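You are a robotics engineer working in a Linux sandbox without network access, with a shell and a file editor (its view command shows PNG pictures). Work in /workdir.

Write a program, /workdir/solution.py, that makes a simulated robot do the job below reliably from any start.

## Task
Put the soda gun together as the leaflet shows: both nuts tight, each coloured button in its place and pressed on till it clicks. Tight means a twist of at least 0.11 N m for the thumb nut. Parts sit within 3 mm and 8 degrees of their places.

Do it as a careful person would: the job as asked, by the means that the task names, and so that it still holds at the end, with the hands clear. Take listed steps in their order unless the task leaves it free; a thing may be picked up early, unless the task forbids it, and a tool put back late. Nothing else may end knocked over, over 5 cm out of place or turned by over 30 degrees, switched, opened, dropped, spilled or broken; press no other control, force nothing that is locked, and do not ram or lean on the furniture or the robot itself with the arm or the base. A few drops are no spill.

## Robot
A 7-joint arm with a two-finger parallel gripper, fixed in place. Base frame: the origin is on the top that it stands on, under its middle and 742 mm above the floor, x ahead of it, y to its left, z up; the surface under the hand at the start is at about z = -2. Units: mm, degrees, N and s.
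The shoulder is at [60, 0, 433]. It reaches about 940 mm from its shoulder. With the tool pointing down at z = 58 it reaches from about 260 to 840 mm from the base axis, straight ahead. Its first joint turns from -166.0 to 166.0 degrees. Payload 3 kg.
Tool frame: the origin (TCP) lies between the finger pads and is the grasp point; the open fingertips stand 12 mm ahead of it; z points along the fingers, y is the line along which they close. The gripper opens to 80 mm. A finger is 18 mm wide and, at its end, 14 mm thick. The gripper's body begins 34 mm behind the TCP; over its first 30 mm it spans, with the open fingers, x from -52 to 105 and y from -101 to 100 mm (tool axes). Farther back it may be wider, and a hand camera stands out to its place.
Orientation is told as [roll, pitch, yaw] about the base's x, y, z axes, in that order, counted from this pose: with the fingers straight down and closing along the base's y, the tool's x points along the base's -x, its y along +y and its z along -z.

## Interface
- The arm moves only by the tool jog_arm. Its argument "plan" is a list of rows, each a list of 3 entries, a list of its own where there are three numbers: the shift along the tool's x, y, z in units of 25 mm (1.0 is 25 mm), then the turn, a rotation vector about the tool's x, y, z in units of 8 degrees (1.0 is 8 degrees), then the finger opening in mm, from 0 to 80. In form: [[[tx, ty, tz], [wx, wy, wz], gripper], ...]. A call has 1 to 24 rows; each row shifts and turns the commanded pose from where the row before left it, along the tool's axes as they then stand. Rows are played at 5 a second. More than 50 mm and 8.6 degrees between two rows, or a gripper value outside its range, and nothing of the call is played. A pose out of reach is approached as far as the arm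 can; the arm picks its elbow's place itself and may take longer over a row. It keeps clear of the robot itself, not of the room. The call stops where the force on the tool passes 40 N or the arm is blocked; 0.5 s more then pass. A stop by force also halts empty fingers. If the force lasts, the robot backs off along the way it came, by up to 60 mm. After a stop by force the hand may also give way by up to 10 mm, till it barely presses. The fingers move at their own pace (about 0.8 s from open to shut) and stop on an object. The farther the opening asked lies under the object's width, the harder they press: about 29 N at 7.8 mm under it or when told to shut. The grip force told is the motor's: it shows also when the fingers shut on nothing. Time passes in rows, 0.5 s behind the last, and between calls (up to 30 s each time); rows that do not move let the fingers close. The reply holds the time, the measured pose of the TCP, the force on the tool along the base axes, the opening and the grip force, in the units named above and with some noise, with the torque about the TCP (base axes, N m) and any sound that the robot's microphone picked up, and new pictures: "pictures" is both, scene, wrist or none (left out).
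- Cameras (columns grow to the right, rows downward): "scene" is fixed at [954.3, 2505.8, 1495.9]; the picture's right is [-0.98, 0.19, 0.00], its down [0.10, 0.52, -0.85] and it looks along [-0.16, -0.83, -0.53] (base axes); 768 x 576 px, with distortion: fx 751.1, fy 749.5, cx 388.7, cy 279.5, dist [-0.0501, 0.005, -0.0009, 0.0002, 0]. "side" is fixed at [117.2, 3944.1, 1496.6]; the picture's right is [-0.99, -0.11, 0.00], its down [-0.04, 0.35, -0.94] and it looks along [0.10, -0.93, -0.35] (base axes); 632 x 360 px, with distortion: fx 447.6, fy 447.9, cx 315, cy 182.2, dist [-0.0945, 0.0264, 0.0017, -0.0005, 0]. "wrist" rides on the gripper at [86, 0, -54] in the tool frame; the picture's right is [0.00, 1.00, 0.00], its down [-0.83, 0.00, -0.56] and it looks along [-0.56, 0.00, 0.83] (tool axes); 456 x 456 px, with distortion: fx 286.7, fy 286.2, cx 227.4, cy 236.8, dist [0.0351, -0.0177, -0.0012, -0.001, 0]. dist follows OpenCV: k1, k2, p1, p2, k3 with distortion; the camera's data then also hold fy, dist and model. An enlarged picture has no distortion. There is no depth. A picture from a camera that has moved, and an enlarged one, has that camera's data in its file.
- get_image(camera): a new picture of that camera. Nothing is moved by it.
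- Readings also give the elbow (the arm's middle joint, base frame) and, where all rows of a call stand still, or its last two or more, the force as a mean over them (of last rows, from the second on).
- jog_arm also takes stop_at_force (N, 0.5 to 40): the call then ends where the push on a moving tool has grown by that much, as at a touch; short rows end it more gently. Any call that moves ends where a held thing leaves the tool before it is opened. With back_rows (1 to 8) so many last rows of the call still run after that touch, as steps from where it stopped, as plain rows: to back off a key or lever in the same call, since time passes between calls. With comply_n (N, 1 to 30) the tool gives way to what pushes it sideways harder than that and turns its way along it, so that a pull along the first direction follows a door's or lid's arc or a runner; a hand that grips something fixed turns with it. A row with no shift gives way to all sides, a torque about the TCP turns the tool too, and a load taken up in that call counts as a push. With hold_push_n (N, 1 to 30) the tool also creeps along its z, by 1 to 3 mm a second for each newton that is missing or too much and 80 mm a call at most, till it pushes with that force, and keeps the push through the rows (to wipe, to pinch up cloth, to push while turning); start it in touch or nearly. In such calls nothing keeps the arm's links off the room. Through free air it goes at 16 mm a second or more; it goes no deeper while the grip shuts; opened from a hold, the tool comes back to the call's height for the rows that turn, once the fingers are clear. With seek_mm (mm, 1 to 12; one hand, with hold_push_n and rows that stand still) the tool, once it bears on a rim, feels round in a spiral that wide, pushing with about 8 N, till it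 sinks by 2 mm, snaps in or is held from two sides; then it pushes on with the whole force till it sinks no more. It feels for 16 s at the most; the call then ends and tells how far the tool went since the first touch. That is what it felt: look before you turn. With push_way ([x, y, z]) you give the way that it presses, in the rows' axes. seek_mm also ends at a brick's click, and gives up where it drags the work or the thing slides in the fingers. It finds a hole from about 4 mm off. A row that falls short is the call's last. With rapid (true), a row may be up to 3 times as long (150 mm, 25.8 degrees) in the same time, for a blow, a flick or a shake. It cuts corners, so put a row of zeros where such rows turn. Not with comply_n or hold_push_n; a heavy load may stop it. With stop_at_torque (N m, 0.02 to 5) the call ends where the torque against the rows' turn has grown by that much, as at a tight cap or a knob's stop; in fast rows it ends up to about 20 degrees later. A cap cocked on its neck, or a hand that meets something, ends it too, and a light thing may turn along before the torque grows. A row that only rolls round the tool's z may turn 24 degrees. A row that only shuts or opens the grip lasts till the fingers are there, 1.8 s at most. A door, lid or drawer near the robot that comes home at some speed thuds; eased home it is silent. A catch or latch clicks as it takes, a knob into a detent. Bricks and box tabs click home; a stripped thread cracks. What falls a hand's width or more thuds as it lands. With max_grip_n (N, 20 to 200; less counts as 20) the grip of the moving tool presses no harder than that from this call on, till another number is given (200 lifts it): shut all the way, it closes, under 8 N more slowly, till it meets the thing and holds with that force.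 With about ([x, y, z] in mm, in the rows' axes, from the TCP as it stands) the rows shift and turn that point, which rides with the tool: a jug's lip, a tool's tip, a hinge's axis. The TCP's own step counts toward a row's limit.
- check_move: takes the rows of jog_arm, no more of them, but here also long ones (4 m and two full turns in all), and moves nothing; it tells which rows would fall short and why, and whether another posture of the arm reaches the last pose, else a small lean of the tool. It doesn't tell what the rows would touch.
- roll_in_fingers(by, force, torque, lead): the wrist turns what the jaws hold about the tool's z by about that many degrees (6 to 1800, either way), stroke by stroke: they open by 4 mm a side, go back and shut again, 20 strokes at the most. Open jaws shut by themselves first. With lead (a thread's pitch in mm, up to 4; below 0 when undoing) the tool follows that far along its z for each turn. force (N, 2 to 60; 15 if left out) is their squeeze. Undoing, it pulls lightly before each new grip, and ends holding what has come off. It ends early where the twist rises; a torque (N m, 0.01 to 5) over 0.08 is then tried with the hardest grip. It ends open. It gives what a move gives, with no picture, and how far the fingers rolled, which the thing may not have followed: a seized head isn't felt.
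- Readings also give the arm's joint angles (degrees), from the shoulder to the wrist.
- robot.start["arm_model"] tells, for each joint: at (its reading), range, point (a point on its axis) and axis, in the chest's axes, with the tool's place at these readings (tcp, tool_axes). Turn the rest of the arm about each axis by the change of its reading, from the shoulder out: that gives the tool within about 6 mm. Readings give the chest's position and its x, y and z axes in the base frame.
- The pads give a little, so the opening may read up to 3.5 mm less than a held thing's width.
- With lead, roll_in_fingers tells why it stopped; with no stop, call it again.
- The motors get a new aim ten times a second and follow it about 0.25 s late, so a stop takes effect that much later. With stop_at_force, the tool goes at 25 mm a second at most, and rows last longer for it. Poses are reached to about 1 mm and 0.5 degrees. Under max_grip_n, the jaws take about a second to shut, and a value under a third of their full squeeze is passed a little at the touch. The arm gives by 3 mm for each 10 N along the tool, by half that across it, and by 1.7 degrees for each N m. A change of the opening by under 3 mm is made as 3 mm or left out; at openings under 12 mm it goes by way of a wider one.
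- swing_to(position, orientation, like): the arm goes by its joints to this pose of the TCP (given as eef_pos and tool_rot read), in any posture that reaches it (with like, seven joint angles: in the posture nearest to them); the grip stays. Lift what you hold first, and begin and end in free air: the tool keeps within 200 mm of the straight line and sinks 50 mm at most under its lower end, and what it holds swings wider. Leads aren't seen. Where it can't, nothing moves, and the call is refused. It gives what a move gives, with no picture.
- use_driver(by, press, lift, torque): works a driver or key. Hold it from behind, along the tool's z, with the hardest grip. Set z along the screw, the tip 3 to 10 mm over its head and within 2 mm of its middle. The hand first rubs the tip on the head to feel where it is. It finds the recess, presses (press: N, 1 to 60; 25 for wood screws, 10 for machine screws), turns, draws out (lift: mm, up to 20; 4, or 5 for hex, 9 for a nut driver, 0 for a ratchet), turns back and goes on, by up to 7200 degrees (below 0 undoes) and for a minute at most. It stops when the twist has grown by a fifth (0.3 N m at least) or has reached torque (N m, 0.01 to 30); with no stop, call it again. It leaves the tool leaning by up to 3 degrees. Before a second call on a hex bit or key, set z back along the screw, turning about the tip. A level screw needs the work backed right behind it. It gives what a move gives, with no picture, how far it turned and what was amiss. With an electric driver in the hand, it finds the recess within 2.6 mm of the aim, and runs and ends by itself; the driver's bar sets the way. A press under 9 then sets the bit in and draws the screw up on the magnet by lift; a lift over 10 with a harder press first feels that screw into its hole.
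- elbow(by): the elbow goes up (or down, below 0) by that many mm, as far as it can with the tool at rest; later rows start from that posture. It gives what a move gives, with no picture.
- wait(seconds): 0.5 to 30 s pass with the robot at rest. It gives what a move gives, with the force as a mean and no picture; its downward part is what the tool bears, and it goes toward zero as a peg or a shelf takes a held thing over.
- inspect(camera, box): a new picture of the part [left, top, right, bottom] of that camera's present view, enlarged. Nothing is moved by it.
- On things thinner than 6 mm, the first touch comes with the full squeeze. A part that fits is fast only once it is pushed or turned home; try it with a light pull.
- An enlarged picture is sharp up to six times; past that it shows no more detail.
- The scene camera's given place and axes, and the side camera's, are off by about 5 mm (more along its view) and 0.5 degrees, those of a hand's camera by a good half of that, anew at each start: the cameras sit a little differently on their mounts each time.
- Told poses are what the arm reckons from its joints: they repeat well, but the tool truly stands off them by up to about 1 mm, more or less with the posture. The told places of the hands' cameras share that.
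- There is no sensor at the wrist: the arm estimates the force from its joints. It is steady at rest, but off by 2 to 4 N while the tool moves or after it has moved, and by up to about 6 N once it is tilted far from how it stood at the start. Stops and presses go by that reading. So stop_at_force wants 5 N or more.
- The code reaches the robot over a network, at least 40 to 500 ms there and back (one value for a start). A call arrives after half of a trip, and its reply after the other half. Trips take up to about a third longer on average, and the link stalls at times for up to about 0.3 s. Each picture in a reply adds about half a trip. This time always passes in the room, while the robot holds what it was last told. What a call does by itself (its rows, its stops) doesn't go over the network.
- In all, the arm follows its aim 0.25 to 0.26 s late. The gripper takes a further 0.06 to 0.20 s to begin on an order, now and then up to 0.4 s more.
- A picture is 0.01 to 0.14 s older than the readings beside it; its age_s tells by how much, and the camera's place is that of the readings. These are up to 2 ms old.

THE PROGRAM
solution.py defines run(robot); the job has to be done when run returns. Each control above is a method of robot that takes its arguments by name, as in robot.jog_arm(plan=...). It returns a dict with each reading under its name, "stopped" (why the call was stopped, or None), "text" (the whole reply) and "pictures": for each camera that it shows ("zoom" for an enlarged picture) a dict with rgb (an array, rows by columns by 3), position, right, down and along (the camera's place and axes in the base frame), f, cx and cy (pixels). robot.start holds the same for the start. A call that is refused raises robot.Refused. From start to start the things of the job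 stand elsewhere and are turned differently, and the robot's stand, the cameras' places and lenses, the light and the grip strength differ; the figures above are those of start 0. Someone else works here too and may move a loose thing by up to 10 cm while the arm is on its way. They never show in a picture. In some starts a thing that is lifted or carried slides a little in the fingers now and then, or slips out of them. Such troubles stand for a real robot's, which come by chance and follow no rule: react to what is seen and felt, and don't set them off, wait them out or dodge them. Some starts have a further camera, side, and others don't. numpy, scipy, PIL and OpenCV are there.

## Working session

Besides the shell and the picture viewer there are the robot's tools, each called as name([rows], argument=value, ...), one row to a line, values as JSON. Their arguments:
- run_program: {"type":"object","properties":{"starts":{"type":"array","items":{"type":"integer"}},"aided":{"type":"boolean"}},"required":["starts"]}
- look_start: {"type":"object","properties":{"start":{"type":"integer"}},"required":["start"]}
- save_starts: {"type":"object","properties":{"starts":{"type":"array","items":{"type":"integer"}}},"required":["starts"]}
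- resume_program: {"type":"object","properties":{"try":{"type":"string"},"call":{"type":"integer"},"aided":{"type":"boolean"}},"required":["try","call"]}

Start 0 reads:
t: 0.0
eef_pos: [470.7, -116.3, 323.7]
tool_rot: [-0.1, 0.0, 0.2]
ft_force: [0.0, 0.0, 0.0]
torque: [0.0, 0.0, 0.0]
width: 80.0
gripper_force: 0.0
joint angles: [15.6, -13.1, -32.0, 148.8, -10.3, 42.9, -8.3]
elbow: [68.0, -43.2, 756.8]
chest position: [0.1, 0.0, 433.0]
chest axes: [[1.0, 0.0001, 0.0], [-0.0001, 1.0, 0.0], [0.0, 0.0, 1.0]]
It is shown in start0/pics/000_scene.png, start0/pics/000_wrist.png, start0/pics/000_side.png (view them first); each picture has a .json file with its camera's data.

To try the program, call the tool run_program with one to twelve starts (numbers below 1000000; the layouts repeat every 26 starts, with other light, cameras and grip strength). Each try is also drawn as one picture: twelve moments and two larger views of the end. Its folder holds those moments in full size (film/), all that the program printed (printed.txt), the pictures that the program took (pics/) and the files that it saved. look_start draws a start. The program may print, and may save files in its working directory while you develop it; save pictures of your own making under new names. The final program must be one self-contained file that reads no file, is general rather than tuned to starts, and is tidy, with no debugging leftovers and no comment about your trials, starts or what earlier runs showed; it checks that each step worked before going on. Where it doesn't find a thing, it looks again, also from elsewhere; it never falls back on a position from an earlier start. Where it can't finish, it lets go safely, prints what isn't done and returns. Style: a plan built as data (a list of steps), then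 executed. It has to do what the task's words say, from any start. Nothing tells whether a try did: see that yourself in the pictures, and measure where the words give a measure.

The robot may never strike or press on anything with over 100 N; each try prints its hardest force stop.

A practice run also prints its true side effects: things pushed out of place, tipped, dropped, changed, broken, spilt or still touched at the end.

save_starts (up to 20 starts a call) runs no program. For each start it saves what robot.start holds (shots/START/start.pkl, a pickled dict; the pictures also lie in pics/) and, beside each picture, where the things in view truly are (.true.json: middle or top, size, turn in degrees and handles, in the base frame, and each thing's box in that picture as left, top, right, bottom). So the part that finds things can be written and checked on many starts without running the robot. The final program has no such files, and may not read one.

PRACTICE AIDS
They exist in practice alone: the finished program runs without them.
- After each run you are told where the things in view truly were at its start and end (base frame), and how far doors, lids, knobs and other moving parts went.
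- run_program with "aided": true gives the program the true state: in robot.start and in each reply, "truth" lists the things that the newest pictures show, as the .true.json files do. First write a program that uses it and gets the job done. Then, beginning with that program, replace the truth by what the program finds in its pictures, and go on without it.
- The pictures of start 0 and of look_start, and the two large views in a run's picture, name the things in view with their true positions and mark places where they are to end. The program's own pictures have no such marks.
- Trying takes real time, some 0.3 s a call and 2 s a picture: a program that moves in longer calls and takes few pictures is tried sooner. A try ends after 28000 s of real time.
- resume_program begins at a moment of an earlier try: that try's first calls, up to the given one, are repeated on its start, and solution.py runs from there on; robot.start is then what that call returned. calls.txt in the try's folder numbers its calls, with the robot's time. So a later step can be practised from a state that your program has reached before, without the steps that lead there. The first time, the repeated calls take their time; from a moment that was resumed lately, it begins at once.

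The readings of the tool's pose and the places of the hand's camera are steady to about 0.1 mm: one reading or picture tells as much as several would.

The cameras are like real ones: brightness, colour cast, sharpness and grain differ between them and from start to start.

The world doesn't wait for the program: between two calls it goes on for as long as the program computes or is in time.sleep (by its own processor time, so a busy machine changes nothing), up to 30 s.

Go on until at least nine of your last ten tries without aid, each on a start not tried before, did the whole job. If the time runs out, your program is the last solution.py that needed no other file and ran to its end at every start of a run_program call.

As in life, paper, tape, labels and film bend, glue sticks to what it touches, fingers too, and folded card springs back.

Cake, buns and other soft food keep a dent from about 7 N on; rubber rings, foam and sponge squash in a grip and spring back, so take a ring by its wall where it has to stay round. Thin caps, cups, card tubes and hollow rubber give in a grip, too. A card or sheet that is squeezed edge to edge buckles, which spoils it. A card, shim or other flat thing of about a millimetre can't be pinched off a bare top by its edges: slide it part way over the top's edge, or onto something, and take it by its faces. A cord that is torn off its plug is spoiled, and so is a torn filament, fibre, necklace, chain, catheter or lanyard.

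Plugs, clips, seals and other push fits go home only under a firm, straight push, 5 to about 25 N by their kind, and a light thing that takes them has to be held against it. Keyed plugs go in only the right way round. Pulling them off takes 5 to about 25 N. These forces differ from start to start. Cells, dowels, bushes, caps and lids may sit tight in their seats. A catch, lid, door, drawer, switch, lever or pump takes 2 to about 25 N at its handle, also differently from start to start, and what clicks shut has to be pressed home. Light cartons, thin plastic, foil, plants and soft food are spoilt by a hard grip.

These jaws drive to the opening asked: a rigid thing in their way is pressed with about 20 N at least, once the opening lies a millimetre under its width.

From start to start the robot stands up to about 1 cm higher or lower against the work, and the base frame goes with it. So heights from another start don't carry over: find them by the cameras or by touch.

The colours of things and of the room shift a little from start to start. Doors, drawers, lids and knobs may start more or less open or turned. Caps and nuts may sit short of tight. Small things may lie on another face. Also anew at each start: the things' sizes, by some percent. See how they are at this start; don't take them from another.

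```bash
cd /workdir; ls -laR . | head -50; cat start0/pics/*.json; nproc; free -g; python3 -c "import cv2, scipy, numpy; print(cv2.__version__, scipy.__version__, numpy.__version__)"
```

```text
.:
total 16
drwxr-xr-x  4 agent agent 4096 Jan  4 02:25 .
drwxr-xr-x 22 root  root  4096 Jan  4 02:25 ..
drwxr-xr-x  2 agent agent 4096 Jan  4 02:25 pics
drwxr-xr-x  3 agent agent 4096 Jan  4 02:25 start0

./pics:
total 8
drwxr-xr-x 2 agent agent 4096 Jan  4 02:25 .
drwxr-xr-x 4 agent agent 4096 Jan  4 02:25 ..

./start0:
total 12
drwxr-xr-x 3 agent agent 4096 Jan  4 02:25 .
drwxr-xr-x 4 agent agent 4096 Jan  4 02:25 ..
drwxr-xr-x 2 agent agent 4096 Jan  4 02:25 pics

./start0/pics:
total 1336
drwxr-xr-x 2 agent agent   4096 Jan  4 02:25 .
drwxr-xr-x 3 agent agent   4096 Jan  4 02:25 ..
-rw-r--r-- 1 agent agent    275 Jan  1  1970 000_scene.json
-rw-r--r-- 1 agent agent 672216 Jan  1  1970 000_scene.png
-rw-r--r-- 1 agent agent    276 Jan  1  1970 000_side.json
-rw-r--r-- 1 agent agent 373807 Jan  1  1970 000_side.png
-rw-r--r-- 1 agent agent    268 Jan  1  1970 000_wrist.json
-rw-r--r-- 1 agent agent 294065 Jan  1  1970 000_wrist.png
{"position": [954.3, 2505.8, 1495.9], "right": [-0.9815, 0.1917, 0.0], "down": [0.1011, 0.5178, -0.8495], "along": [-0.1628, -0.8338, -0.5275], "f": 751.1, "cx": 388.7, "cy": 279.5, "fy": 749.5, "dist": [-0.0501, 0.005, -0.0009, 0.0002, 0], "model": "radial", "age_s": 0.089}{"position": [117.2, 3944.1, 1496.6], "right": [-0.9943, -0.1065, 0.0], "down": [-0.0371, 0.3465, -0.9373], "along": [0.0998, -0.932, -0.3485], "f": 447.6, "cx": 315.0, "cy": 182.2, "fy": 447.9, "dist": [-0.0945, 0.0264, 0.0017, -0.0005, 0], "model": "radial", "age_s": 0.119}{"position": [384.8, -115.1, 378.5], "right": [-0.0038, 1.0, -0.0015], "down": [0.827, 0.004, 0.5621], "along":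 [0.5621, 0.0009, -0.827], "f": 286.7, "cx": 227.4, "cy": 236.8, "fy": 286.2, "dist": [0.0351, -0.0177, -0.0012, -0.001, 0], "model": "radial", "age_s": 0.1}2
               total        used        free      shared  buff/cache   available
Mem:               3           0           3           0           0           3
Swap:              0           0           0
4.12.0 1.16.1 2.3.5
```

View /workdir/start0/pics/000_scene.png

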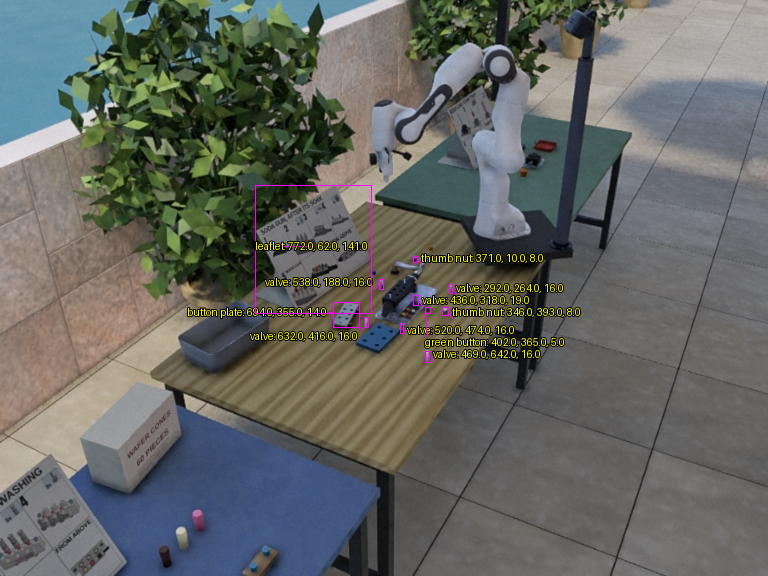

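View /workdir/start0/pics/000_wrist.png

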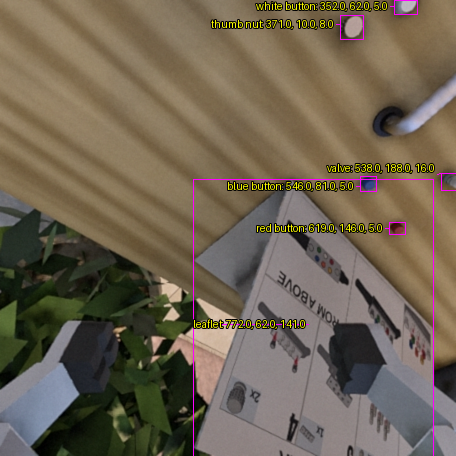

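View /workdir/start0/pics/000_side.png

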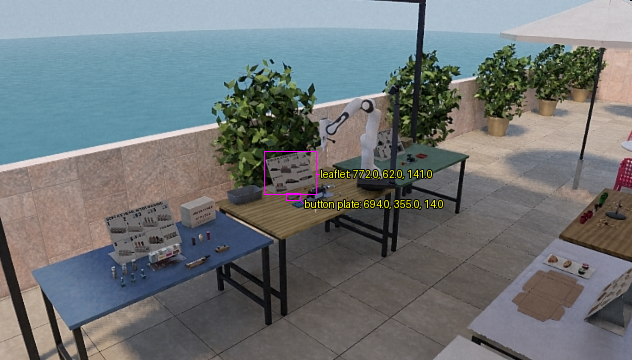

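save_starts(starts=[0,1,2,3,4,5,6,7,8,9,10,11,12])

```text
shots/0: start.pkl, pics/000_scene.true.json, pics/000_wrist.true.json, pics/000_side.true.json
shots/1: start.pkl, pics/000_scene.true.json, pics/000_wrist.true.json, pics/000_side.true.json
shots/2: start.pkl, pics/000_scene.true.json, pics/000_wrist.true.json, pics/000_side.true.json
shots/3: start.pkl, pics/000_scene.true.json, pics/000_wrist.true.json, pics/000_side.true.json
shots/4: start.pkl, pics/000_scene.true.json, pics/000_wrist.true.json, pics/000_side.true.json
shots/5: start.pkl, pics/000_scene.true.json, pics/000_wrist.true.json
shots/6: start.pkl, pics/000_scene.true.json, pics/000_wrist.true.json, pics/000_side.true.json
shots/7: start.pkl, pics/000_scene.true.json, pics/000_wrist.true.json, pics/000_side.true.json
shots/8: start.pkl, pics/000_scene.true.json, pics/000_wrist.true.json
shots/9: start.pkl, pics/000_scene.true.json, pics/000_wrist.true.json, pics/000_side.true.json
shots/10: start.pkl, pics/000_scene.true.json, pics/000_wrist.true.json, pics/000_side.true.json
shots/11: start.pkl, 
shots/12: start.pkl, 
```

look_start(start=1)

```text
t: 0.0
eef_pos: [407.4, 129.5, 360.1]
tool_rot: [0.0, 0.0, 0.0]
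ft_force: [0.0, 0.0, 0.0]
torque: [0.0, 0.0, 0.0]
width: 80.0
gripper_force: 0.1
joint angles: [17.5, -25.8, 3.1, 156.2, 1.7, 49.6, 19.1]
elbow: [-2.0, -15.0, 753.0]
chest position: [0.2, 0.0, 432.8]
chest axes: [[1.0, 0.0001, 0.0], [-0.0001, 1.0, 0.0], [0.0, 0.0, 1.0]]
pictures: runs/002_start1/pics/000_scene.png, runs/002_start1/pics/000_wrist.png, runs/002_start1/pics/000_side.png
```

```bash
cd /workdir; cat shots/0/pics/*.true.json; ls -R shots/11 shots/0; python3 -c "
import pickle
s=pickle.load(open('shots/0/start.pkl','rb'))
for k,v in s.items():
    if k!='pictures': print(k,v)
    else:
        for c,p in v.items(): print(c,{a:(b if a!='rgb' else b.shape) for a,b in p.items()})
"
```

```text
{"time_s": 0.0, "things": [{"name": "valve", "centre": [632.0, 416.0, 16.0], "size": [13.0, 13.0, 36.0], "yaw": 126.0, "tilt": 0, "foot_top_z": [-2.0, 34.0], "box": [364, 317, 368, 327]}, {"name": "valve", "centre": [520.0, 474.0, 16.0], "size": [13.0, 13.0, 36.0], "yaw": 172.0, "tilt": 0, "foot_top_z": [-2.0, 34.0], "box": [400, 323, 403, 333]}, {"name": "valve", "centre": [469.0, 642.0, 16.0], "size": [13.0, 13.0, 36.0], "yaw": -37.0, "tilt": 0, "foot_top_z": [-2.0, 34.0], "box": [425, 351, 429, 362]}, {"name": "valve", "centre": [538.0, 188.0, 16.0], "size": [13.0, 13.0, 36.0], "yaw": 121.0, "tilt": 0, "foot_top_z": [-2.0, 34.0], "box": [379, 279, 383, 289]}, {"name": "valve", "centre": [292.0, 264.0, 16.0], "size": [13.0, 13.0, 36.0], "yaw": -176.0, "tilt": 0, "foot_top_z": [-2.0, 34.0], "box": [449, 284, 452, 293]}, {"name": "valve", "centre": [436.0, 318.0, 19.0], "size": [13.0, 13.0, 36.0], "yaw": -65.0, "tilt": 0, "foot_top_z": [1.0, 37.0], "box": [413, 295, 418, 305]}, {"name": "button plate", "centre": [694.0, 355.0, 14.0], "size": [136.0, 52.0, 6.0], "yaw": -116.0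, "tilt": 0, "foot_top_z": [11.0, 17.0], "box": [333, 302, 359, 327]}, {"name": "thumb nut", "centre": [346.0, 393.0, 8.0], "size": [19.0, 19.0, 19.0], "yaw": -31.0, "tilt": 0, "foot_top_z": [-2.0, 17.0], "box": [442, 307, 448, 315]}, {"name": "thumb nut", "centre": [371.0, 10.0, 8.0], "size": [19.0, 19.0, 19.0], "yaw": -76.0, "tilt": 0, "foot_top_z": [-2.0, 17.0], "box": [413, 256, 417, 262]}, {"name": "red button", "centre": [619.0, 146.0, 5.0], "size": [16.0, 16.0, 13.0], "yaw": 176.0, "tilt": 0, "foot_top_z": [-2.0, 11.0]}, {"name": "white button", "centre": [352.0, 62.0, 5.0], "size": [16.0, 16.0, 13.0], "yaw": -130.0, "tilt": 0, "foot_top_z": [-2.0, 11.0]}, {"name": "green button", "centre": [402.0, 365.0, 5.0], "size": [16.0, 16.0, 13.0], "yaw": 43.0, "tilt": 0, "foot_top_z": [-2.0, 11.0], "box": [425, 307, 430, 313]}, {"name": "blue button", "centre": [546.0, 81.0, 5.0], "size": [16.0, 16.0, 13.0], "yaw": -50.0, "tilt": 0, "foot_top_z": [-2.0, 11.0]}, {"name": "leaflet", "centre": [772.0, 62.0, 141.0], "size": [451.0, 207.0, 285.0], "yaw": -134.0, "tilt": 0, "foot_top_z": [-2.0, 283.0], "box": [255, 185, 371, 313]}]}{"time_s": 0.0, "things": [{"name": "valve", "centre": [632.0, 416.0, 16.0], "size": [13.0, 13.0, 36.0], "yaw": 126.0, "tilt": 0, "foot_top_z": [-2.0, 34.0]}, {"name": "valve", "centre": [520.0, 474.0, 16.0], "size": [13.0, 13.0, 36.0], "yaw": 172.0, "tilt": 0, "foot_top_z": [-2.0, 34.0]}, {"name": "valve", "centre": [469.0, 642.0, 16.0], "size": [13.0, 13.0, 36.0], "yaw": -37.0, "tilt": 0, "foot_top_z": [-2.0, 34.0]}, {"name": "valve", "centre": [538.0, 188.0, 16.0], "size": [13.0, 13.0, 36.0], "yaw": 121.0, "tilt": 0, "foot_top_z": [-2.0, 34.0]}, {"name": "valve", "centre": [292.0, 264.0, 16.0], "size": [13.0, 13.0, 36.0], "yaw": -176.0, "tilt": 0,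 "foot_top_z": [-2.0, 34.0]}, {"name": "valve", "centre": [436.0, 318.0, 19.0], "size": [13.0, 13.0, 36.0], "yaw": -65.0, "tilt": 0, "foot_top_z": [1.0, 37.0]}, {"name": "button plate", "centre": [694.0, 355.0, 14.0], "size": [136.0, 52.0, 6.0], "yaw": -116.0, "tilt": 0, "foot_top_z": [11.0, 17.0], "box": [286, 193, 300, 200]}, {"name": "thumb nut", "centre": [346.0, 393.0, 8.0], "size": [19.0, 19.0, 19.0], "yaw": -31.0, "tilt": 0, "foot_top_z": [-2.0, 17.0]}, {"name": "thumb nut", "centre": [371.0, 10.0, 8.0], "size": [19.0, 19.0, 19.0], "yaw": -76.0, "tilt": 0, "foot_top_z": [-2.0, 17.0]}, {"name": "red button", "centre": [619.0, 146.0, 5.0], "size": [16.0, 16.0, 13.0], "yaw": 176.0, "tilt": 0, "foot_top_z": [-2.0, 11.0]}, {"name": "white button", "centre": [352.0, 62.0, 5.0], "size": [16.0, 16.0, 13.0], "yaw": -130.0, "tilt": 0, "foot_top_z": [-2.0, 11.0]}, {"name": "green button", "centre": [402.0, 365.0, 5.0], "size": [16.0, 16.0, 13.0], "yaw": 43.0, "tilt": 0, "foot_top_z": [-2.0, 11.0]}, {"name": "blue button", "centre": [546.0, 81.0, 5.0], "size": [16.0, 16.0, 13.0], "yaw": -50.0, "tilt": 0, "foot_top_z": [-2.0, 11.0]}, {"name": "leaflet", "centre": [772.0, 62.0, 141.0], "size": [451.0, 207.0, 285.0], "yaw": -134.0, "tilt": 0, "foot_top_z": [-2.0, 283.0], "box": [264, 151, 316, 194]}]}{"time_s": 0.0, "things": [{"name": "valve", "centre": [632.0, 416.0, 16.0], "size": [13.0, 13.0, 36.0], "yaw": 126.0, "tilt": 0, "foot_top_z": [-2.0, 34.0]}, {"name": "valve", "centre": [520.0, 474.0, 16.0], "size": [13.0, 13.0, 36.0], "yaw": 172.0, "tilt": 0, "foot_top_z": [-2.0, 34.0]}, {"name": "valve", "centre": [469.0, 642.0, 16.0], "size": [13.0, 13.0, 36.0], "yaw": -37.0, "tilt": 0, "foot_top_z": [-2.0, 34.0]}, {"name": "valve", "centre": [538.0, 188.0, 16.0], "size": [13.0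, 13.0, 36.0], "yaw": 121.0, "tilt": 0, "foot_top_z": [-2.0, 34.0], "box": [441, 173, 464, 190]}, {"name": "valve", "centre": [292.0, 264.0, 16.0], "size": [13.0, 13.0, 36.0], "yaw": -176.0, "tilt": 0, "foot_top_z": [-2.0, 34.0]}, {"name": "valve", "centre": [436.0, 318.0, 19.0], "size": [13.0, 13.0, 36.0], "yaw": -65.0, "tilt": 0, "foot_top_z": [1.0, 37.0]}, {"name": "button plate", "centre": [694.0, 355.0, 14.0], "size": [136.0, 52.0, 6.0], "yaw": -116.0, "tilt": 0, "foot_top_z": [11.0, 17.0]}, {"name": "thumb nut", "centre": [346.0, 393.0, 8.0], "size": [19.0, 19.0, 19.0], "yaw": -31.0, "tilt": 0, "foot_top_z": [-2.0, 17.0]}, {"name": "thumb nut", "centre": [371.0, 10.0, 8.0], "size": [19.0, 19.0, 19.0], "yaw": -76.0, "tilt": 0, "foot_top_z": [-2.0, 17.0], "box": [340, 15, 363, 39]}, {"name": "red button", "centre": [619.0, 146.0, 5.0], "size": [16.0, 16.0, 13.0], "yaw": 176.0, "tilt": 0, "foot_top_z": [-2.0, 11.0], "box": [389, 222, 405, 234]}, {"name": "white button", "centre": [352.0, 62.0, 5.0], "size": [16.0, 16.0, 13.0], "yaw": -130.0, "tilt": 0, "foot_top_z": [-2.0, 11.0], "box": [394, 0, 417, 14]}, {"name": "green button", "centre": [402.0, 365.0, 5.0], "size": [16.0, 16.0, 13.0], "yaw": 43.0, "tilt": 0, "foot_top_z": [-2.0, 11.0]}, {"name": "blue button", "centre": [546.0, 81.0, 5.0], "size": [16.0, 16.0, 13.0], "yaw": -50.0, "tilt": 0, "foot_top_z": [-2.0, 11.0], "box": [360, 176, 376, 191]}, {"name": "leaflet", "centre": [772.0, 62.0, 141.0], "size": [451.0, 207.0, 285.0], "yaw": -134.0, "tilt": 0, "foot_top_z": [-2.0, 283.0], "box": [193, 179, 433, 472]}]}shots/0:
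pics
start.pkl

shots/0/pics:
000_scene.json
000_scene.png
000_scene.true.json
000_side.json
000_side.png
000_side.true.json
000_wrist.json
000_wrist.png
000_wrist.true.json

shots/11:
pics
start.pkl

shots/11/pics:
000_scene.json
000_scene.png
000_wrist.json
000_wrist.png
stopped None
text t: 0.0
eef_pos: [470.7, -116.3, 323.7]
tool_rot: [-0.1, 0.0, 0.2]
ft_force: [0.0, 0.0, 0.0]
torque: [0.0, 0.0, 0.0]
width: 80.0
gripper_force: 0.0
joint angles: [15.6, -13.1, -32.0, 148.8, -10.3, 42.9, -8.3]
elbow: [68.0, -43.2, 756.8]
chest position: [0.1, 0.0, 433.0]
chest axes: [[1.0, 0.0001, 0.0], [-0.0001, 1.0, 0.0], [0.0, 0.0, 1.0]]
t 0.0
eef_pos [470.7, -116.3, 323.7]
tool_rot [-0.1, 0.0, 0.2]
ft_force [0.0, 0.0, 0.0]
torque [0.0, 0.0, 0.0]
width 80.0
gripper_force 0.0
joint angles [15.6, -13.1, -32.0, 148.8, -10.3, 42.9, -8.3]
elbow [68.0, -43.2, 756.8]
chest position [0.1, 0.0, 433.0]
chest axes [[1.0, 0.0001, 0.0], [-0.0001, 1.0, 0.0], [0.0, 0.0, 1.0]]
scene {'position': array([ 954.3, 2505.8, 1495.9]), 'right': array([-0.9815,  0.1917,  0.    ]), 'down': array([ 0.1011,  0.5178, -0.8495]), 'along': array([-0.1628, -0.8338, -0.5275]), 'f': 751.1, 'cx': 388.7, 'cy': 279.5, 'fy': 749.5, 'dist': array([-0.0501,  0.005 , -0.0009,  0.0002,  0.    ]), 'model': 'radial', 'age_s': 0.089, 'rgb': (576, 768, 3)}
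wrist {'position': array([ 384.8, -115.1,  378.5]), 'right': array([-0.0038,  1.    , -0.0015]), 'down': array([0.827 , 0.004 , 0.5621]), 'along': array([ 0.5621,  0.0009, -0.827 ]), 'f': 286.7, 'cx': 227.4, 'cy': 236.8, 'fy': 286.2, 'dist': array([ 0.0351, -0.0177, -0.0012, -0.001 ,  0.    ]), 'model': 'radial', 'age_s': 0.1, 'rgb': (456, 456, 3)}
side {'position': array([ 117.2, 3944.1, 1496.6]), 'right': array([-0.9943, -0.1065,  0.    ]), 'down': array([-0.0371,  0.3465, -0.9373]), 'along': array([ 0.0998, -0.932 , -0.3485]), 'f': 447.6, 'cx': 315.0, 'cy': 182.2, 'fy': 447.9, 'dist': array([-0.0945,  0.0264,  0.0017, -0.0005,  0.    ]), 'model': 'radial', 'age_s': 0.119, 'rgb': (360, 632, 3)}
arm_model {'at': [15.62, -13.14, -32.03, 148.76, -10.28, 42.89, -8.31], 'range': [[-164.0, 164.0], [-99.0, 99.0], [-164.0, 164.0], [6.0, 174.0], [-164.0, 164.0], [-33.0, 179.0], [-209.0, 119.0]], 'point': [[60.0, 0.0, 0.0], [60.0, 0.0, 0.0], [-9.2, -19.3, 307.8], [68.2, -43.1, 323.7], [383.7, -103.5, 97.6], [383.7, -103.5, 97.6], [470.8, -116.1, -9.4]], 'axis': [[0.0, 0.0, 1.0], [-0.2692, 0.9631, 0.0], [-0.219, -0.0612, 0.9738], [0.2691, 0.9555, 0.1206], [0.6737, -0.0973, -0.7326], [0.142, 0.9899, -0.0009], [0.0, -0.0009, -1.0]], 'slides': [False, False, False, False, False, False, False], 'tcp': [470.8, -116.2, -109.4], 'tool_axes': [[-1.0, -0.0025, 0.0], [-0.0025, 1.0, -0.0009], [0.0, -0.0009, -1.0]]}
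```

View /workdir/runs/002_start1/pics/000_scene.png

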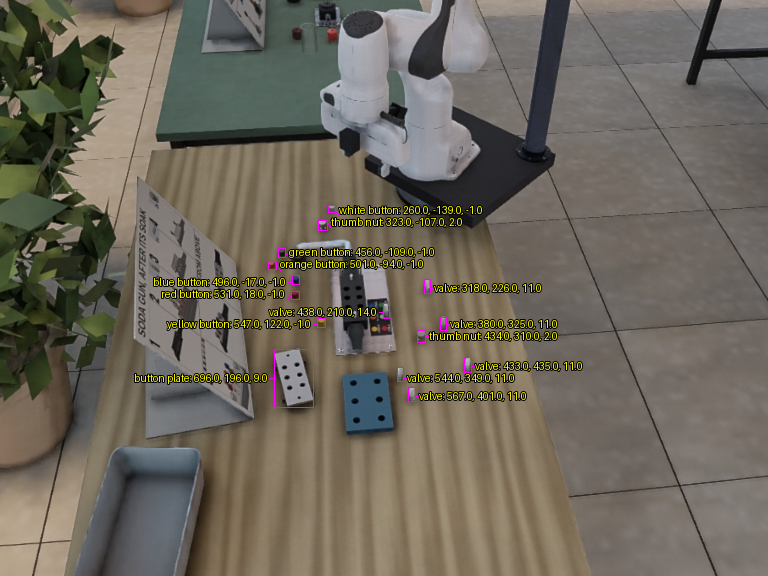

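View /workdir/runs/002_start1/pics/000_wrist.png

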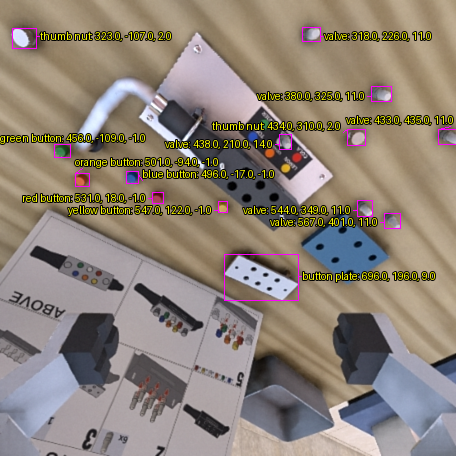

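save_starts(starts=[13,14,15,16,17,18,19,20,21,22,23,24,25])

```text
shots/13: start.pkl, pics/000_scene.true.json, pics/000_wrist.true.json, pics/000_side.true.json
shots/14: start.pkl, pics/000_scene.true.json, pics/000_wrist.true.json, pics/000_side.true.json
shots/15: start.pkl, pics/000_scene.true.json, pics/000_wrist.true.json, pics/000_side.true.json
shots/16: start.pkl, pics/000_scene.true.json, pics/000_wrist.true.json, pics/000_side.true.json
shots/17: start.pkl, pics/000_scene.true.json, pics/000_wrist.true.json, pics/000_side.true.json
shots/18: start.pkl, 
shots/19: start.pkl, pics/000_scene.true.json, pics/000_wrist.true.json, pics/000_side.true.json
shots/20: start.pkl, pics/000_scene.true.json, pics/000_wrist.true.json
shots/21: start.pkl, pics/000_scene.true.json, pics/000_wrist.true.json, pics/000_side.true.json
shots/22: start.pkl, pics/000_scene.true.json, pics/000_wrist.true.json, pics/000_side.true.json
shots/23: start.pkl, pics/000_scene.true.json, pics/000_wrist.true.json
shots/24: start.pkl, pics/000_scene.true.json, pics/000_wrist.true.json
shots/25: start.pkl, pics/000_scene.true.json, pics/000_wrist.true.json, pics/000_side.true.json
```

```bash
cd /workdir; mkdir -p tmp; cat > tmp/mont.py <<'E'
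import cv2,sys,numpy as np
def mont(files,out,cols,size=None,labels=None):
    ims=[cv2.imread(f) if isinstance(f,str) else f for f in files]
    if size: ims=[cv2.resize(i,size,interpolation=cv2.INTER_AREA if i.shape[1]>size[0] else cv2.INTER_CUBIC) for i in ims]
    if labels:
        for i,l in zip(ims,labels): cv2.putText(i,str(l),(4,16),0,0.55,(0,255,255),2)
    while len(ims)%cols: ims.append(np.zeros_like(ims[0]))
    cv2.imwrite(out,np.vstack([np.hstack(ims[i:i+cols]) for i in range(0,len(ims),cols)]))
if __name__=='__main__':
    out=sys.argv[1];cols=int(sys.argv[2]);s=int(sys.argv[3])
    fs=sys.argv[4:]
    mont(fs,out,cols,(s,s),[f.split('/')[-1][:-4] for f in fs])
E
python3 -c "
import sys; sys.path.insert(0,'tmp')
from mont import mont
mont([f'shots/{i}/pics/000_scene.png' for i in range(12)],'tmp/a.png',4,(480,360),range(12))
mont([f'shots/{i}/pics/000_scene.png' for i in range(12,26)],'tmp/b.png',4,(480,360),range(12,26))
mont([f'shots/{i}/pics/000_wrist.png' for i in range(26)],'tmp/c.png',7,(285,285),range(26))
"
python3 - <<'E'
import json,pickle,os
for i in range(26):
    s=pickle.load(open(f'/workdir/shots/{i}/start.pkl','rb'))
    w=s['pictures']['wrist']
    print(i,s['eef_pos'],s['tool_rot'],w['rgb'].shape,w['f'],s['pictures']['scene']['rgb'].shape,s['pictures']['scene']['position'])
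    f=f'/workdir/shots/{i}/pics/000_scene.true.json'
    if os.path.exists(f):
        t=json.load(open(f))['things']
        print('    ',' '.join(f"{x['name'][:7]}{[int(a) for a in x['centre']]}{'' if x['tilt']==0 else 'T%d'%x['tilt']}".replace(' ','') for x in t))
        print('    ',{x['name'].split()[-1]:x['size'] for x in t})
E
```

```text
0 [470.7, -116.3, 323.7] [-0.1, 0.0, 0.2] (456, 456, 3) 286.7 (576, 768, 3) [ 954.3 2505.8 1495.9]
     valve[632,416,16] valve[520,474,16] valve[469,642,16] valve[538,188,16] valve[292,264,16] valve[436,318,19] button[694,355,14] thumbn[346,393,8] thumbn[371,10,8] redbut[619,146,5] whiteb[352,62,5] greenb[402,365,5] bluebu[546,81,5] leaflet[772,62,141]
     {'valve': [13.0, 13.0, 36.0], 'plate': [136.0, 52.0, 6.0], 'nut': [19.0, 19.0, 19.0], 'button': [16.0, 16.0, 13.0], 'leaflet': [451.0, 207.0, 285.0]}
1 [407.4, 129.5, 360.1] [0.0, 0.0, 0.0] (456, 456, 3) 286.7 (576, 768, 3) [1263.6  967.1 1210. ]
     valve[438,210,14] valve[544,349,11] valve[433,435,11] valve[567,401,11] valve[318,226,11] valve[380,325,11] button[696,196,9] thumbn[323,-107,2] thumbn[434,310,2] redbut[531,18,-1] yellow[547,122,-1] whiteb[260,-139,-1] orange[501,-94,-1] greenb[456,-109,-1] bluebu[496,-17,-1]
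     {'valve': [13.0, 13.0, 36.0], 'plate': [136.0, 52.0, 6.0], 'nut': [19.0, 19.0, 19.0], 'button': [16.0, 16.0, 13.0]}
2 [472.3, -110.8, 309.0] [0.0, 0.0, 0.0] (456, 456, 3) 286.7 (576, 768, 3) [ 767.8 3278.4 1327.7]
     valve[470,340,11] valve[481,71,11] valve[587,75,11] valve[415,270,14] valve[723,432,11] button[627,273,10] thumbn[323,302,2] thumbn[270,279,2] redbut[498,126,-1] yellow[442,-45,-1] whiteb[482,167,-1] orange[353,-63,-1] leaflet[687,-11,116]
     {'valve': [13.0, 13.0, 36.0], 'plate': [136.0, 52.0, 6.0], 'nut': [19.0, 19.0, 19.0], 'button': [16.0, 16.0, 13.0], 'leaflet': [389.0, 179.0, 246.0]}
3 [419.7, 271.3, 366.7] [0.0, 0.1, 0.0] (456, 456, 3) 286.7 (576, 768, 3) [ 6590.8 -2935.8  1139.6]
     valve[304,123,20] valve[399,287,17] valve[229,178,17] valve[413,327,17] valve[294,206,20] valve[82,344,17] button[212,304,17] thumbn[560,84,9] thumbn[335,312,9] redbut[734,188,6] yellow[574,342,6] whiteb[375,43,6] orange[729,310,6] greenb[479,310,6] bluebu[388,1,6] leaflet[365,507,139]
     {'valve': [13.0, 13.0, 36.0], 'plate': [136.0, 52.0, 6.0], 'nut': [19.0, 19.0, 19.0], 'button': [16.0, 16.0, 13.0], 'leaflet': [441.0, 202.0, 279.0]}
4 [479.0, 77.0, 377.3] [0.0, 0.0, 0.0] (456, 456, 3) 286.7 (576, 768, 3) [ 52.3 498.6 544.5]
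     valve[168,355,10] valve[498,371,10] valve[459,294,10] valve[416,101,10] valve[464,333,10] valve[403,183,13] button[305,333,8] thumbn[297,62,1] thumbn[793,231,1] redbut[798,337,-2] yellow[534,378,-2] whiteb[727,92,-2] orange[518,54,-2] greenb[552,99,-2] bluebu[514,322,-2]
     {'valve': [13.0, 13.0, 36.0], 'plate': [136.0, 52.0, 6.0], 'nut': [19.0, 19.0, 19.0], 'button': [16.0, 16.0, 13.0]}
5 [475.3, -23.1, 374.2] [-0.1, 0.0, 0.1] (456, 456, 3) 286.7 (576, 768, 3) [ 222.2 -648.2  712.9]
     valve[646,321,18] valve[494,376,18] valve[721,478,18] valve[372,515,18] valve[649,138,18] valve[401,412,18] button[687,244,18] thumbn[565,183,9] thumbn[240,62,9] redbut[336,-124,6] yellow[498,-13,6] whiteb[340,-13,6] orange[423,56,6] greenb[282,-17,6] bluebu[351,296,6] leaflet[707,-33,127]
     {'valve': [13.0, 13.0, 36.0], 'plate': [136.0, 52.0, 6.0], 'nut': [19.0, 19.0, 19.0], 'button': [16.0, 16.0, 13.0], 'leaflet': [401.0, 184.0, 254.0]}
6 [365.8, 317.8, 363.7] [-0.1, 0.0, 0.1] (456, 456, 3) 286.7 (576, 768, 3) [3917.9 1782.4 1098.6]
     valve[652,455,10] valve[868,174,10] valve[706,221,10] valve[641,310,13] valve[654,381,10] valve[792,138,10] button[682,141,8] thumbn[474,461,1] thumbn[567,410,1] redbut[275,209,-2] yellow[543,137,-2] whiteb[387,101,-2] orange[319,305,-2] greenb[281,146,-2] bluebu[507,157,-2]
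     {'valve': [13.0, 13.0, 36.0], 'plate': [136.0, 52.0, 6.0], 'nut': [19.0, 19.0, 19.0], 'button': [16.0, 16.0, 13.0]}
7 [502.2, -59.5, 305.6] [0.0, 0.0, 0.0] (456, 456, 3) 286.7 (576, 768, 3) [1248.6  191.4  861.6]
     valve[608,565,9] valve[530,412,9] valve[622,299,9] valve[504,82,9] valve[378,450,9] valve[409,312,9] button[698,271,8] thumbn[392,30,1] thumbn[440,-58,1] redbut[590,109,-2] yellow[326,107,-2] whiteb[443,-176,-2] orange[334,317,-2] greenb[456,-118,-2] bluebu[519,121,-2] leaflet[762,54,116]
     {'valve': [13.0, 13.0, 36.0], 'plate': [136.0, 52.0, 6.0], 'nut': [19.0, 19.0, 19.0], 'button': [16.0, 16.0, 13.0], 'leaflet': [394.0, 181.0, 249.0]}
8 [517.1, 215.6, 351.3] [0.0, 0.0, -0.1] (456, 456, 3) 286.7 (576, 768, 3) [400.1 647.1 545.6]
     valve[750,472,10] valve[352,355,10] valve[548,424,10] valve[752,378,10] valve[553,116,10] button[634,260,10] thumbn[749,320,2] thumbn[515,43,2] redbut[324,310,-1] yellow[195,271,-1] whiteb[593,164,-1] orange[447,-4,-1] greenb[296,10,-1] bluebu[373,9,-1] plater[634,260,0] leaflet[748,46,135]
     {'valve': [13.0, 13.0, 36.0], 'plate': [136.0, 52.0, 6.0], 'nut': [19.0, 19.0, 19.0], 'button': [16.0, 16.0, 13.0], 'rest': [93.0, 65.0, 15.0], 'leaflet': [452.0, 207.0, 286.0]}
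9 [191.2, -509.3, 386.5] [0.0, 0.0, 0.1] (456, 456, 3) 286.7 (576, 768, 3) [ 2007.7 -1259.5   938.6]
     valve[386,-448,16] valve[242,-633,16] valve[149,-596,16] valve[291,-641,16] valve[422,-389,16] valve[293,-480,19] button[272,-725,15] thumbn[370,-398,8] thumbn[308,-389,8] redbut[237,-290,5] yellow[7,-513,5] whiteb[59,-418,5] orange[52,-303,5] greenb[46,-200,5] bluebu[107,-551,5] leaflet[-45,-708,127]
     {'valve': [13.0, 13.0, 36.0], 'plate': [136.0, 52.0, 6.0], 'nut': [19.0, 19.0, 19.0], 'button': [16.0, 16.0, 13.0], 'leaflet': [409.0, 188.0, 258.0]}
10 [534.2, -26.4, 374.9] [0.0, 0.0, 0.0] (456, 456, 3) 286.7 (576, 768, 3) [1061.5 2748.1  909.1]
     valve[614,515,12] valve[546,158,12] valve[725,385,12] valve[572,225,12] valve[798,371,12] valve[506,496,12] button[672,269,10] thumbn[305,213,3] thumbn[656,118,3] yellow[592,138,0] orange[411,60,0] bluebu[506,95,0] leaflet[685,-91,116]
     {'valve': [13.0, 13.0, 36.0], 'plate': [136.0, 52.0, 6.0], 'nut': [19.0, 19.0, 19.0], 'button': [16.0, 16.0, 13.0], 'leaflet': [388.0, 178.0, 245.0]}
11 [294.8, 413.0, 295.1] [-0.1, 0.0, 0.1] (456, 456, 3) 286.7 (576, 768, 3) [ 220.4 -497.2  712.3]
12 [412.2, -366.8, 279.7] [0.0, 0.0, 0.0] (456, 456, 3) 286.7 (576, 768, 3) [  -45.7 -1441.   1390.3]
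13 [484.1, -34.3, 291.7] [0.0, 0.0, 0.1] (456, 456, 3) 286.7 (576, 768, 3) [2879.8 1504.3 1026.6]
     valve[846,149,16] valve[800,183,16] valve[860,203,16] valve[540,372,16] valve[747,44,16] valve[644,217,16] button[681,121,14] thumbn[576,176,8] whiteb[417,191,5] leaflet[482,-78,121] plater[681,121,5]
     {'valve': [13.0, 13.0, 36.0], 'plate': [136.0, 52.0, 6.0], 'nut': [19.0, 19.0, 19.0], 'button': [16.0, 16.0, 13.0], 'leaflet': [389.0, 178.0, 245.0], 'rest': [103.0, 72.0, 13.0]}
14 [135.5, 387.2, 286.4] [0.0, 0.0, 0.0] (456, 456, 3) 286.7 (576, 768, 3) [2744.1 1971.8 1184.3]
     valve[779,364,18] valve[597,94,18] valve[570,392,18] valve[365,122,18] valve[617,403,18] valve[662,118,18] button[543,166,16] thumbn[432,395,9] thumbn[189,460,9] redbut[316,404,6] yellow[186,110,6] whiteb[420,76,6] orange[116,394,6] greenb[349,157,6] bluebu[407,114,6]
     {'valve': [13.0, 13.0, 36.0], 'plate': [136.0, 52.0, 6.0], 'nut': [19.0, 19.0, 19.0], 'button': [16.0, 16.0, 13.0]}
15 [449.7, -92.8, 374.8] [0.0, 0.0, 0.0] (456, 456, 3) 286.7 (576, 768, 3) [1700.5  440.7  959.1]
     valve[586,469,8] valve[766,435,8] valve[805,301,8] valve[527,66,8] valve[516,322,11] valve[615,304,-3]T90 button[694,239,7] thumbn[501,16,0] thumbn[631,108,0] redbut[371,262,-3] yellow[492,95,-3] whiteb[316,196,-3] orange[541,126,-3] greenb[393,311,-3] bluebu[201,-20,-3]
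     {'valve': [13.0, 13.0, 36.0], 'plate': [136.0, 52.0, 6.0], 'nut': [19.0, 19.0, 19.0], 'button': [16.0, 16.0, 13.0]}
16 [471.9, 112.0, 321.0] [0.0, 0.0, 0.0] (456, 456, 3) 286.7 (576, 768, 3) [1044.7 -324.7 1139.7]
     valve[442,250,20] valve[533,330,17] valve[775,350,17] valve[453,366,17] valve[502,524,17] valve[599,135,17] button[676,230,15] thumbn[472,66,8] thumbn[522,138,8] redbut[584,13,5] yellow[259,174,5] whiteb[382,-91,5] orange[454,-2,5] greenb[333,287,5] bluebu[560,62,5] leaflet[748,-11,139]
     {'valve': [13.0, 13.0, 36.0], 'plate': [136.0, 52.0, 6.0], 'nut': [19.0, 19.0, 19.0], 'button': [16.0, 16.0, 13.0], 'leaflet': [445.0, 204.0, 281.0]}
17 [467.8, -128.4, 281.0] [0.0, 0.0, 0.0] (456, 456, 3) 286.7 (576, 768, 3) [1206.3 1188.4 1513.6]
     valve[536,552,9] valve[601,206,9] valve[418,238,12] valve[613,152,9] valve[376,401,9] valve[505,221,12] button[733,321,8] thumbn[466,418,1] thumbn[407,82,1] redbut[384,-8,-2] yellow[469,117,-2] whiteb[523,4,-2] orange[242,323,-2] greenb[330,123,-2] bluebu[437,356,-2] leaflet[755,-2,126]
     {'valve': [13.0, 13.0, 36.0], 'plate': [136.0, 52.0, 6.0], 'nut': [19.0, 19.0, 19.0], 'button': [16.0, 16.0, 13.0], 'leaflet': [427.0, 196.0, 269.0]}
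18 [309.6, 373.3, 291.9] [-0.1, 0.0, 0.1] (456, 456, 3) 286.7 (576, 768, 3) [1401.1 1385.3  876.2]
19 [73.9, 451.4, 322.3] [0.0, 0.0, 0.0] (456, 456, 3) 286.7 (576, 768, 3) [-1097.1  3041.8   979. ]
     valve[191,698,11] valve[182,462,14] valve[405,380,11] valve[387,449,11] valve[349,490,11] button[389,615,10] thumbn[438,324,2] thumbn[259,235,2] redbut[272,106,-1] yellow[165,263,-1] whiteb[199,154,-1] orange[349,88,-1] bluebu[298,162,-1]
     {'valve': [13.0, 13.0, 36.0], 'plate': [136.0, 52.0, 6.0], 'nut': [19.0, 19.0, 19.0], 'button': [16.0, 16.0, 13.0]}
20 [453.3, 173.0, 349.9] [0.0, 0.0, 0.2] (456, 456, 3) 286.7 (576, 768, 3) [ 50.1 648.1 704.1]
     valve[166,692,10] valve[433,663,10] valve[447,714,10] valve[165,389,10] valve[198,670,10] valve[403,704,10] button[454,529,9] thumbn[141,437,1] thumbn[307,195,1] redbut[329,133,-2] yellow[186,246,-2] whiteb[418,424,-2] orange[227,244,-2] greenb[470,286,-2] bluebu[377,358,-2]
     {'valve': [13.0, 13.0, 36.0], 'plate': [136.0, 52.0, 6.0], 'nut': [19.0, 19.0, 19.0], 'button': [16.0, 16.0, 13.0]}
21 [460.4, -152.9, 311.9] [0.0, 0.0, 0.1] (456, 456, 3) 286.7 (576, 768, 3) [3289.9 1556.7 1228.8]
     valve[865,77,10] valve[564,347,10] valve[723,166,10] valve[567,313,-2]T90 valve[623,43,10] valve[672,346,10] button[727,81,9] thumbn[481,396,2] redbut[523,121,-1] whiteb[568,55,-1] bluebu[487,45,-1] leaflet[649,-146,125]
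     {'valve': [13.0, 13.0, 36.0], 'plate': [136.0, 52.0, 6.0], 'nut': [19.0, 19.0, 19.0], 'button': [16.0, 16.0, 13.0], 'leaflet': [419.0, 192.0, 265.0]}
22 [173.0, -415.8, 328.3] [0.0, -0.1, -0.1] (456, 456, 3) 286.7 (576, 768, 3) [3933.9 1810.5 1175. ]
     valve[574,-366,16] valve[392,-375,16] valve[441,-321,16] valve[538,-385,16] valve[566,-116,16] valve[864,-269,16] button[679,-331,14] thumbn[481,-347,7] thumbn[313,-379,7] redbut[139,-304,4] yellow[223,-102,4] whiteb[197,-254,4] orange[539,-336,4] greenb[219,-54,4] bluebu[501,-405,4]
     {'valve': [13.0, 13.0, 36.0], 'plate': [136.0, 52.0, 6.0], 'nut': [19.0, 19.0, 19.0], 'button': [16.0, 16.0, 13.0]}
23 [290.9, 386.6, 278.0] [0.0, 0.0, 0.1] (456, 456, 3) 286.7 (576, 768, 3) [ 220.6 -647.3  705.1]
     valve[782,441,10] valve[528,490,10] valve[488,383,13] valve[506,535,10] valve[613,350,-2]T90 valve[433,450,10] button[710,368,9] thumbn[509,231,1] thumbn[647,224,1] redbut[336,202,-2] yellow[606,267,-2] whiteb[404,70,-2] orange[643,161,-2] greenb[179,156,-2] bluebu[350,14,-2]
     {'valve': [13.0, 13.0, 36.0], 'plate': [136.0, 52.0, 6.0], 'nut': [19.0, 19.0, 19.0], 'button': [16.0, 16.0, 13.0]}
24 [480.3, -70.0, 348.1] [0.0, -0.1, 0.0] (456, 456, 3) 286.7 (576, 768, 3) [219.9 647.7 711.3]
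     valve[139,332,17] valve[378,199,20] valve[538,452,17] valve[412,70,17] valve[199,315,17] valve[525,201,20] button[325,362,15] thumbn[495,320,8] thumbn[833,289,8] redbut[683,277,5] yellow[792,111,5] whiteb[732,197,5] orange[662,179,5] greenb[538,354,5] bluebu[505,88,5]
     {'valve': [13.0, 13.0, 36.0], 'plate': [136.0, 52.0, 6.0], 'nut': [19.0, 19.0, 19.0], 'button': [16.0, 16.0, 13.0]}
25 [454.9, -168.8, 283.3] [0.0, 0.0, 0.0] (456, 456, 3) 286.7 (576, 768, 3) [1358.7  879.8 1398.3]
     valve[648,418,10] valve[479,283,10] valve[492,29,10] valve[712,82,10] valve[492,362,10] valve[483,166,13] button[651,147,9] thumbn[770,142,1] thumbn[281,-94,1] redbut[560,7,-2] yellow[244,20,-2] whiteb[307,-159,-2] orange[309,-241,-2] greenb[264,-31,-2] bluebu[474,-37,-2] leaflet[769,-101,124]
     {'valve': [13.0, 13.0, 36.0], 'plate': [136.0, 52.0, 6.0], 'nut': [19.0, 19.0, 19.0], 'button': [16.0, 16.0, 13.0], 'leaflet': [417.0, 191.0, 263.0]}
```

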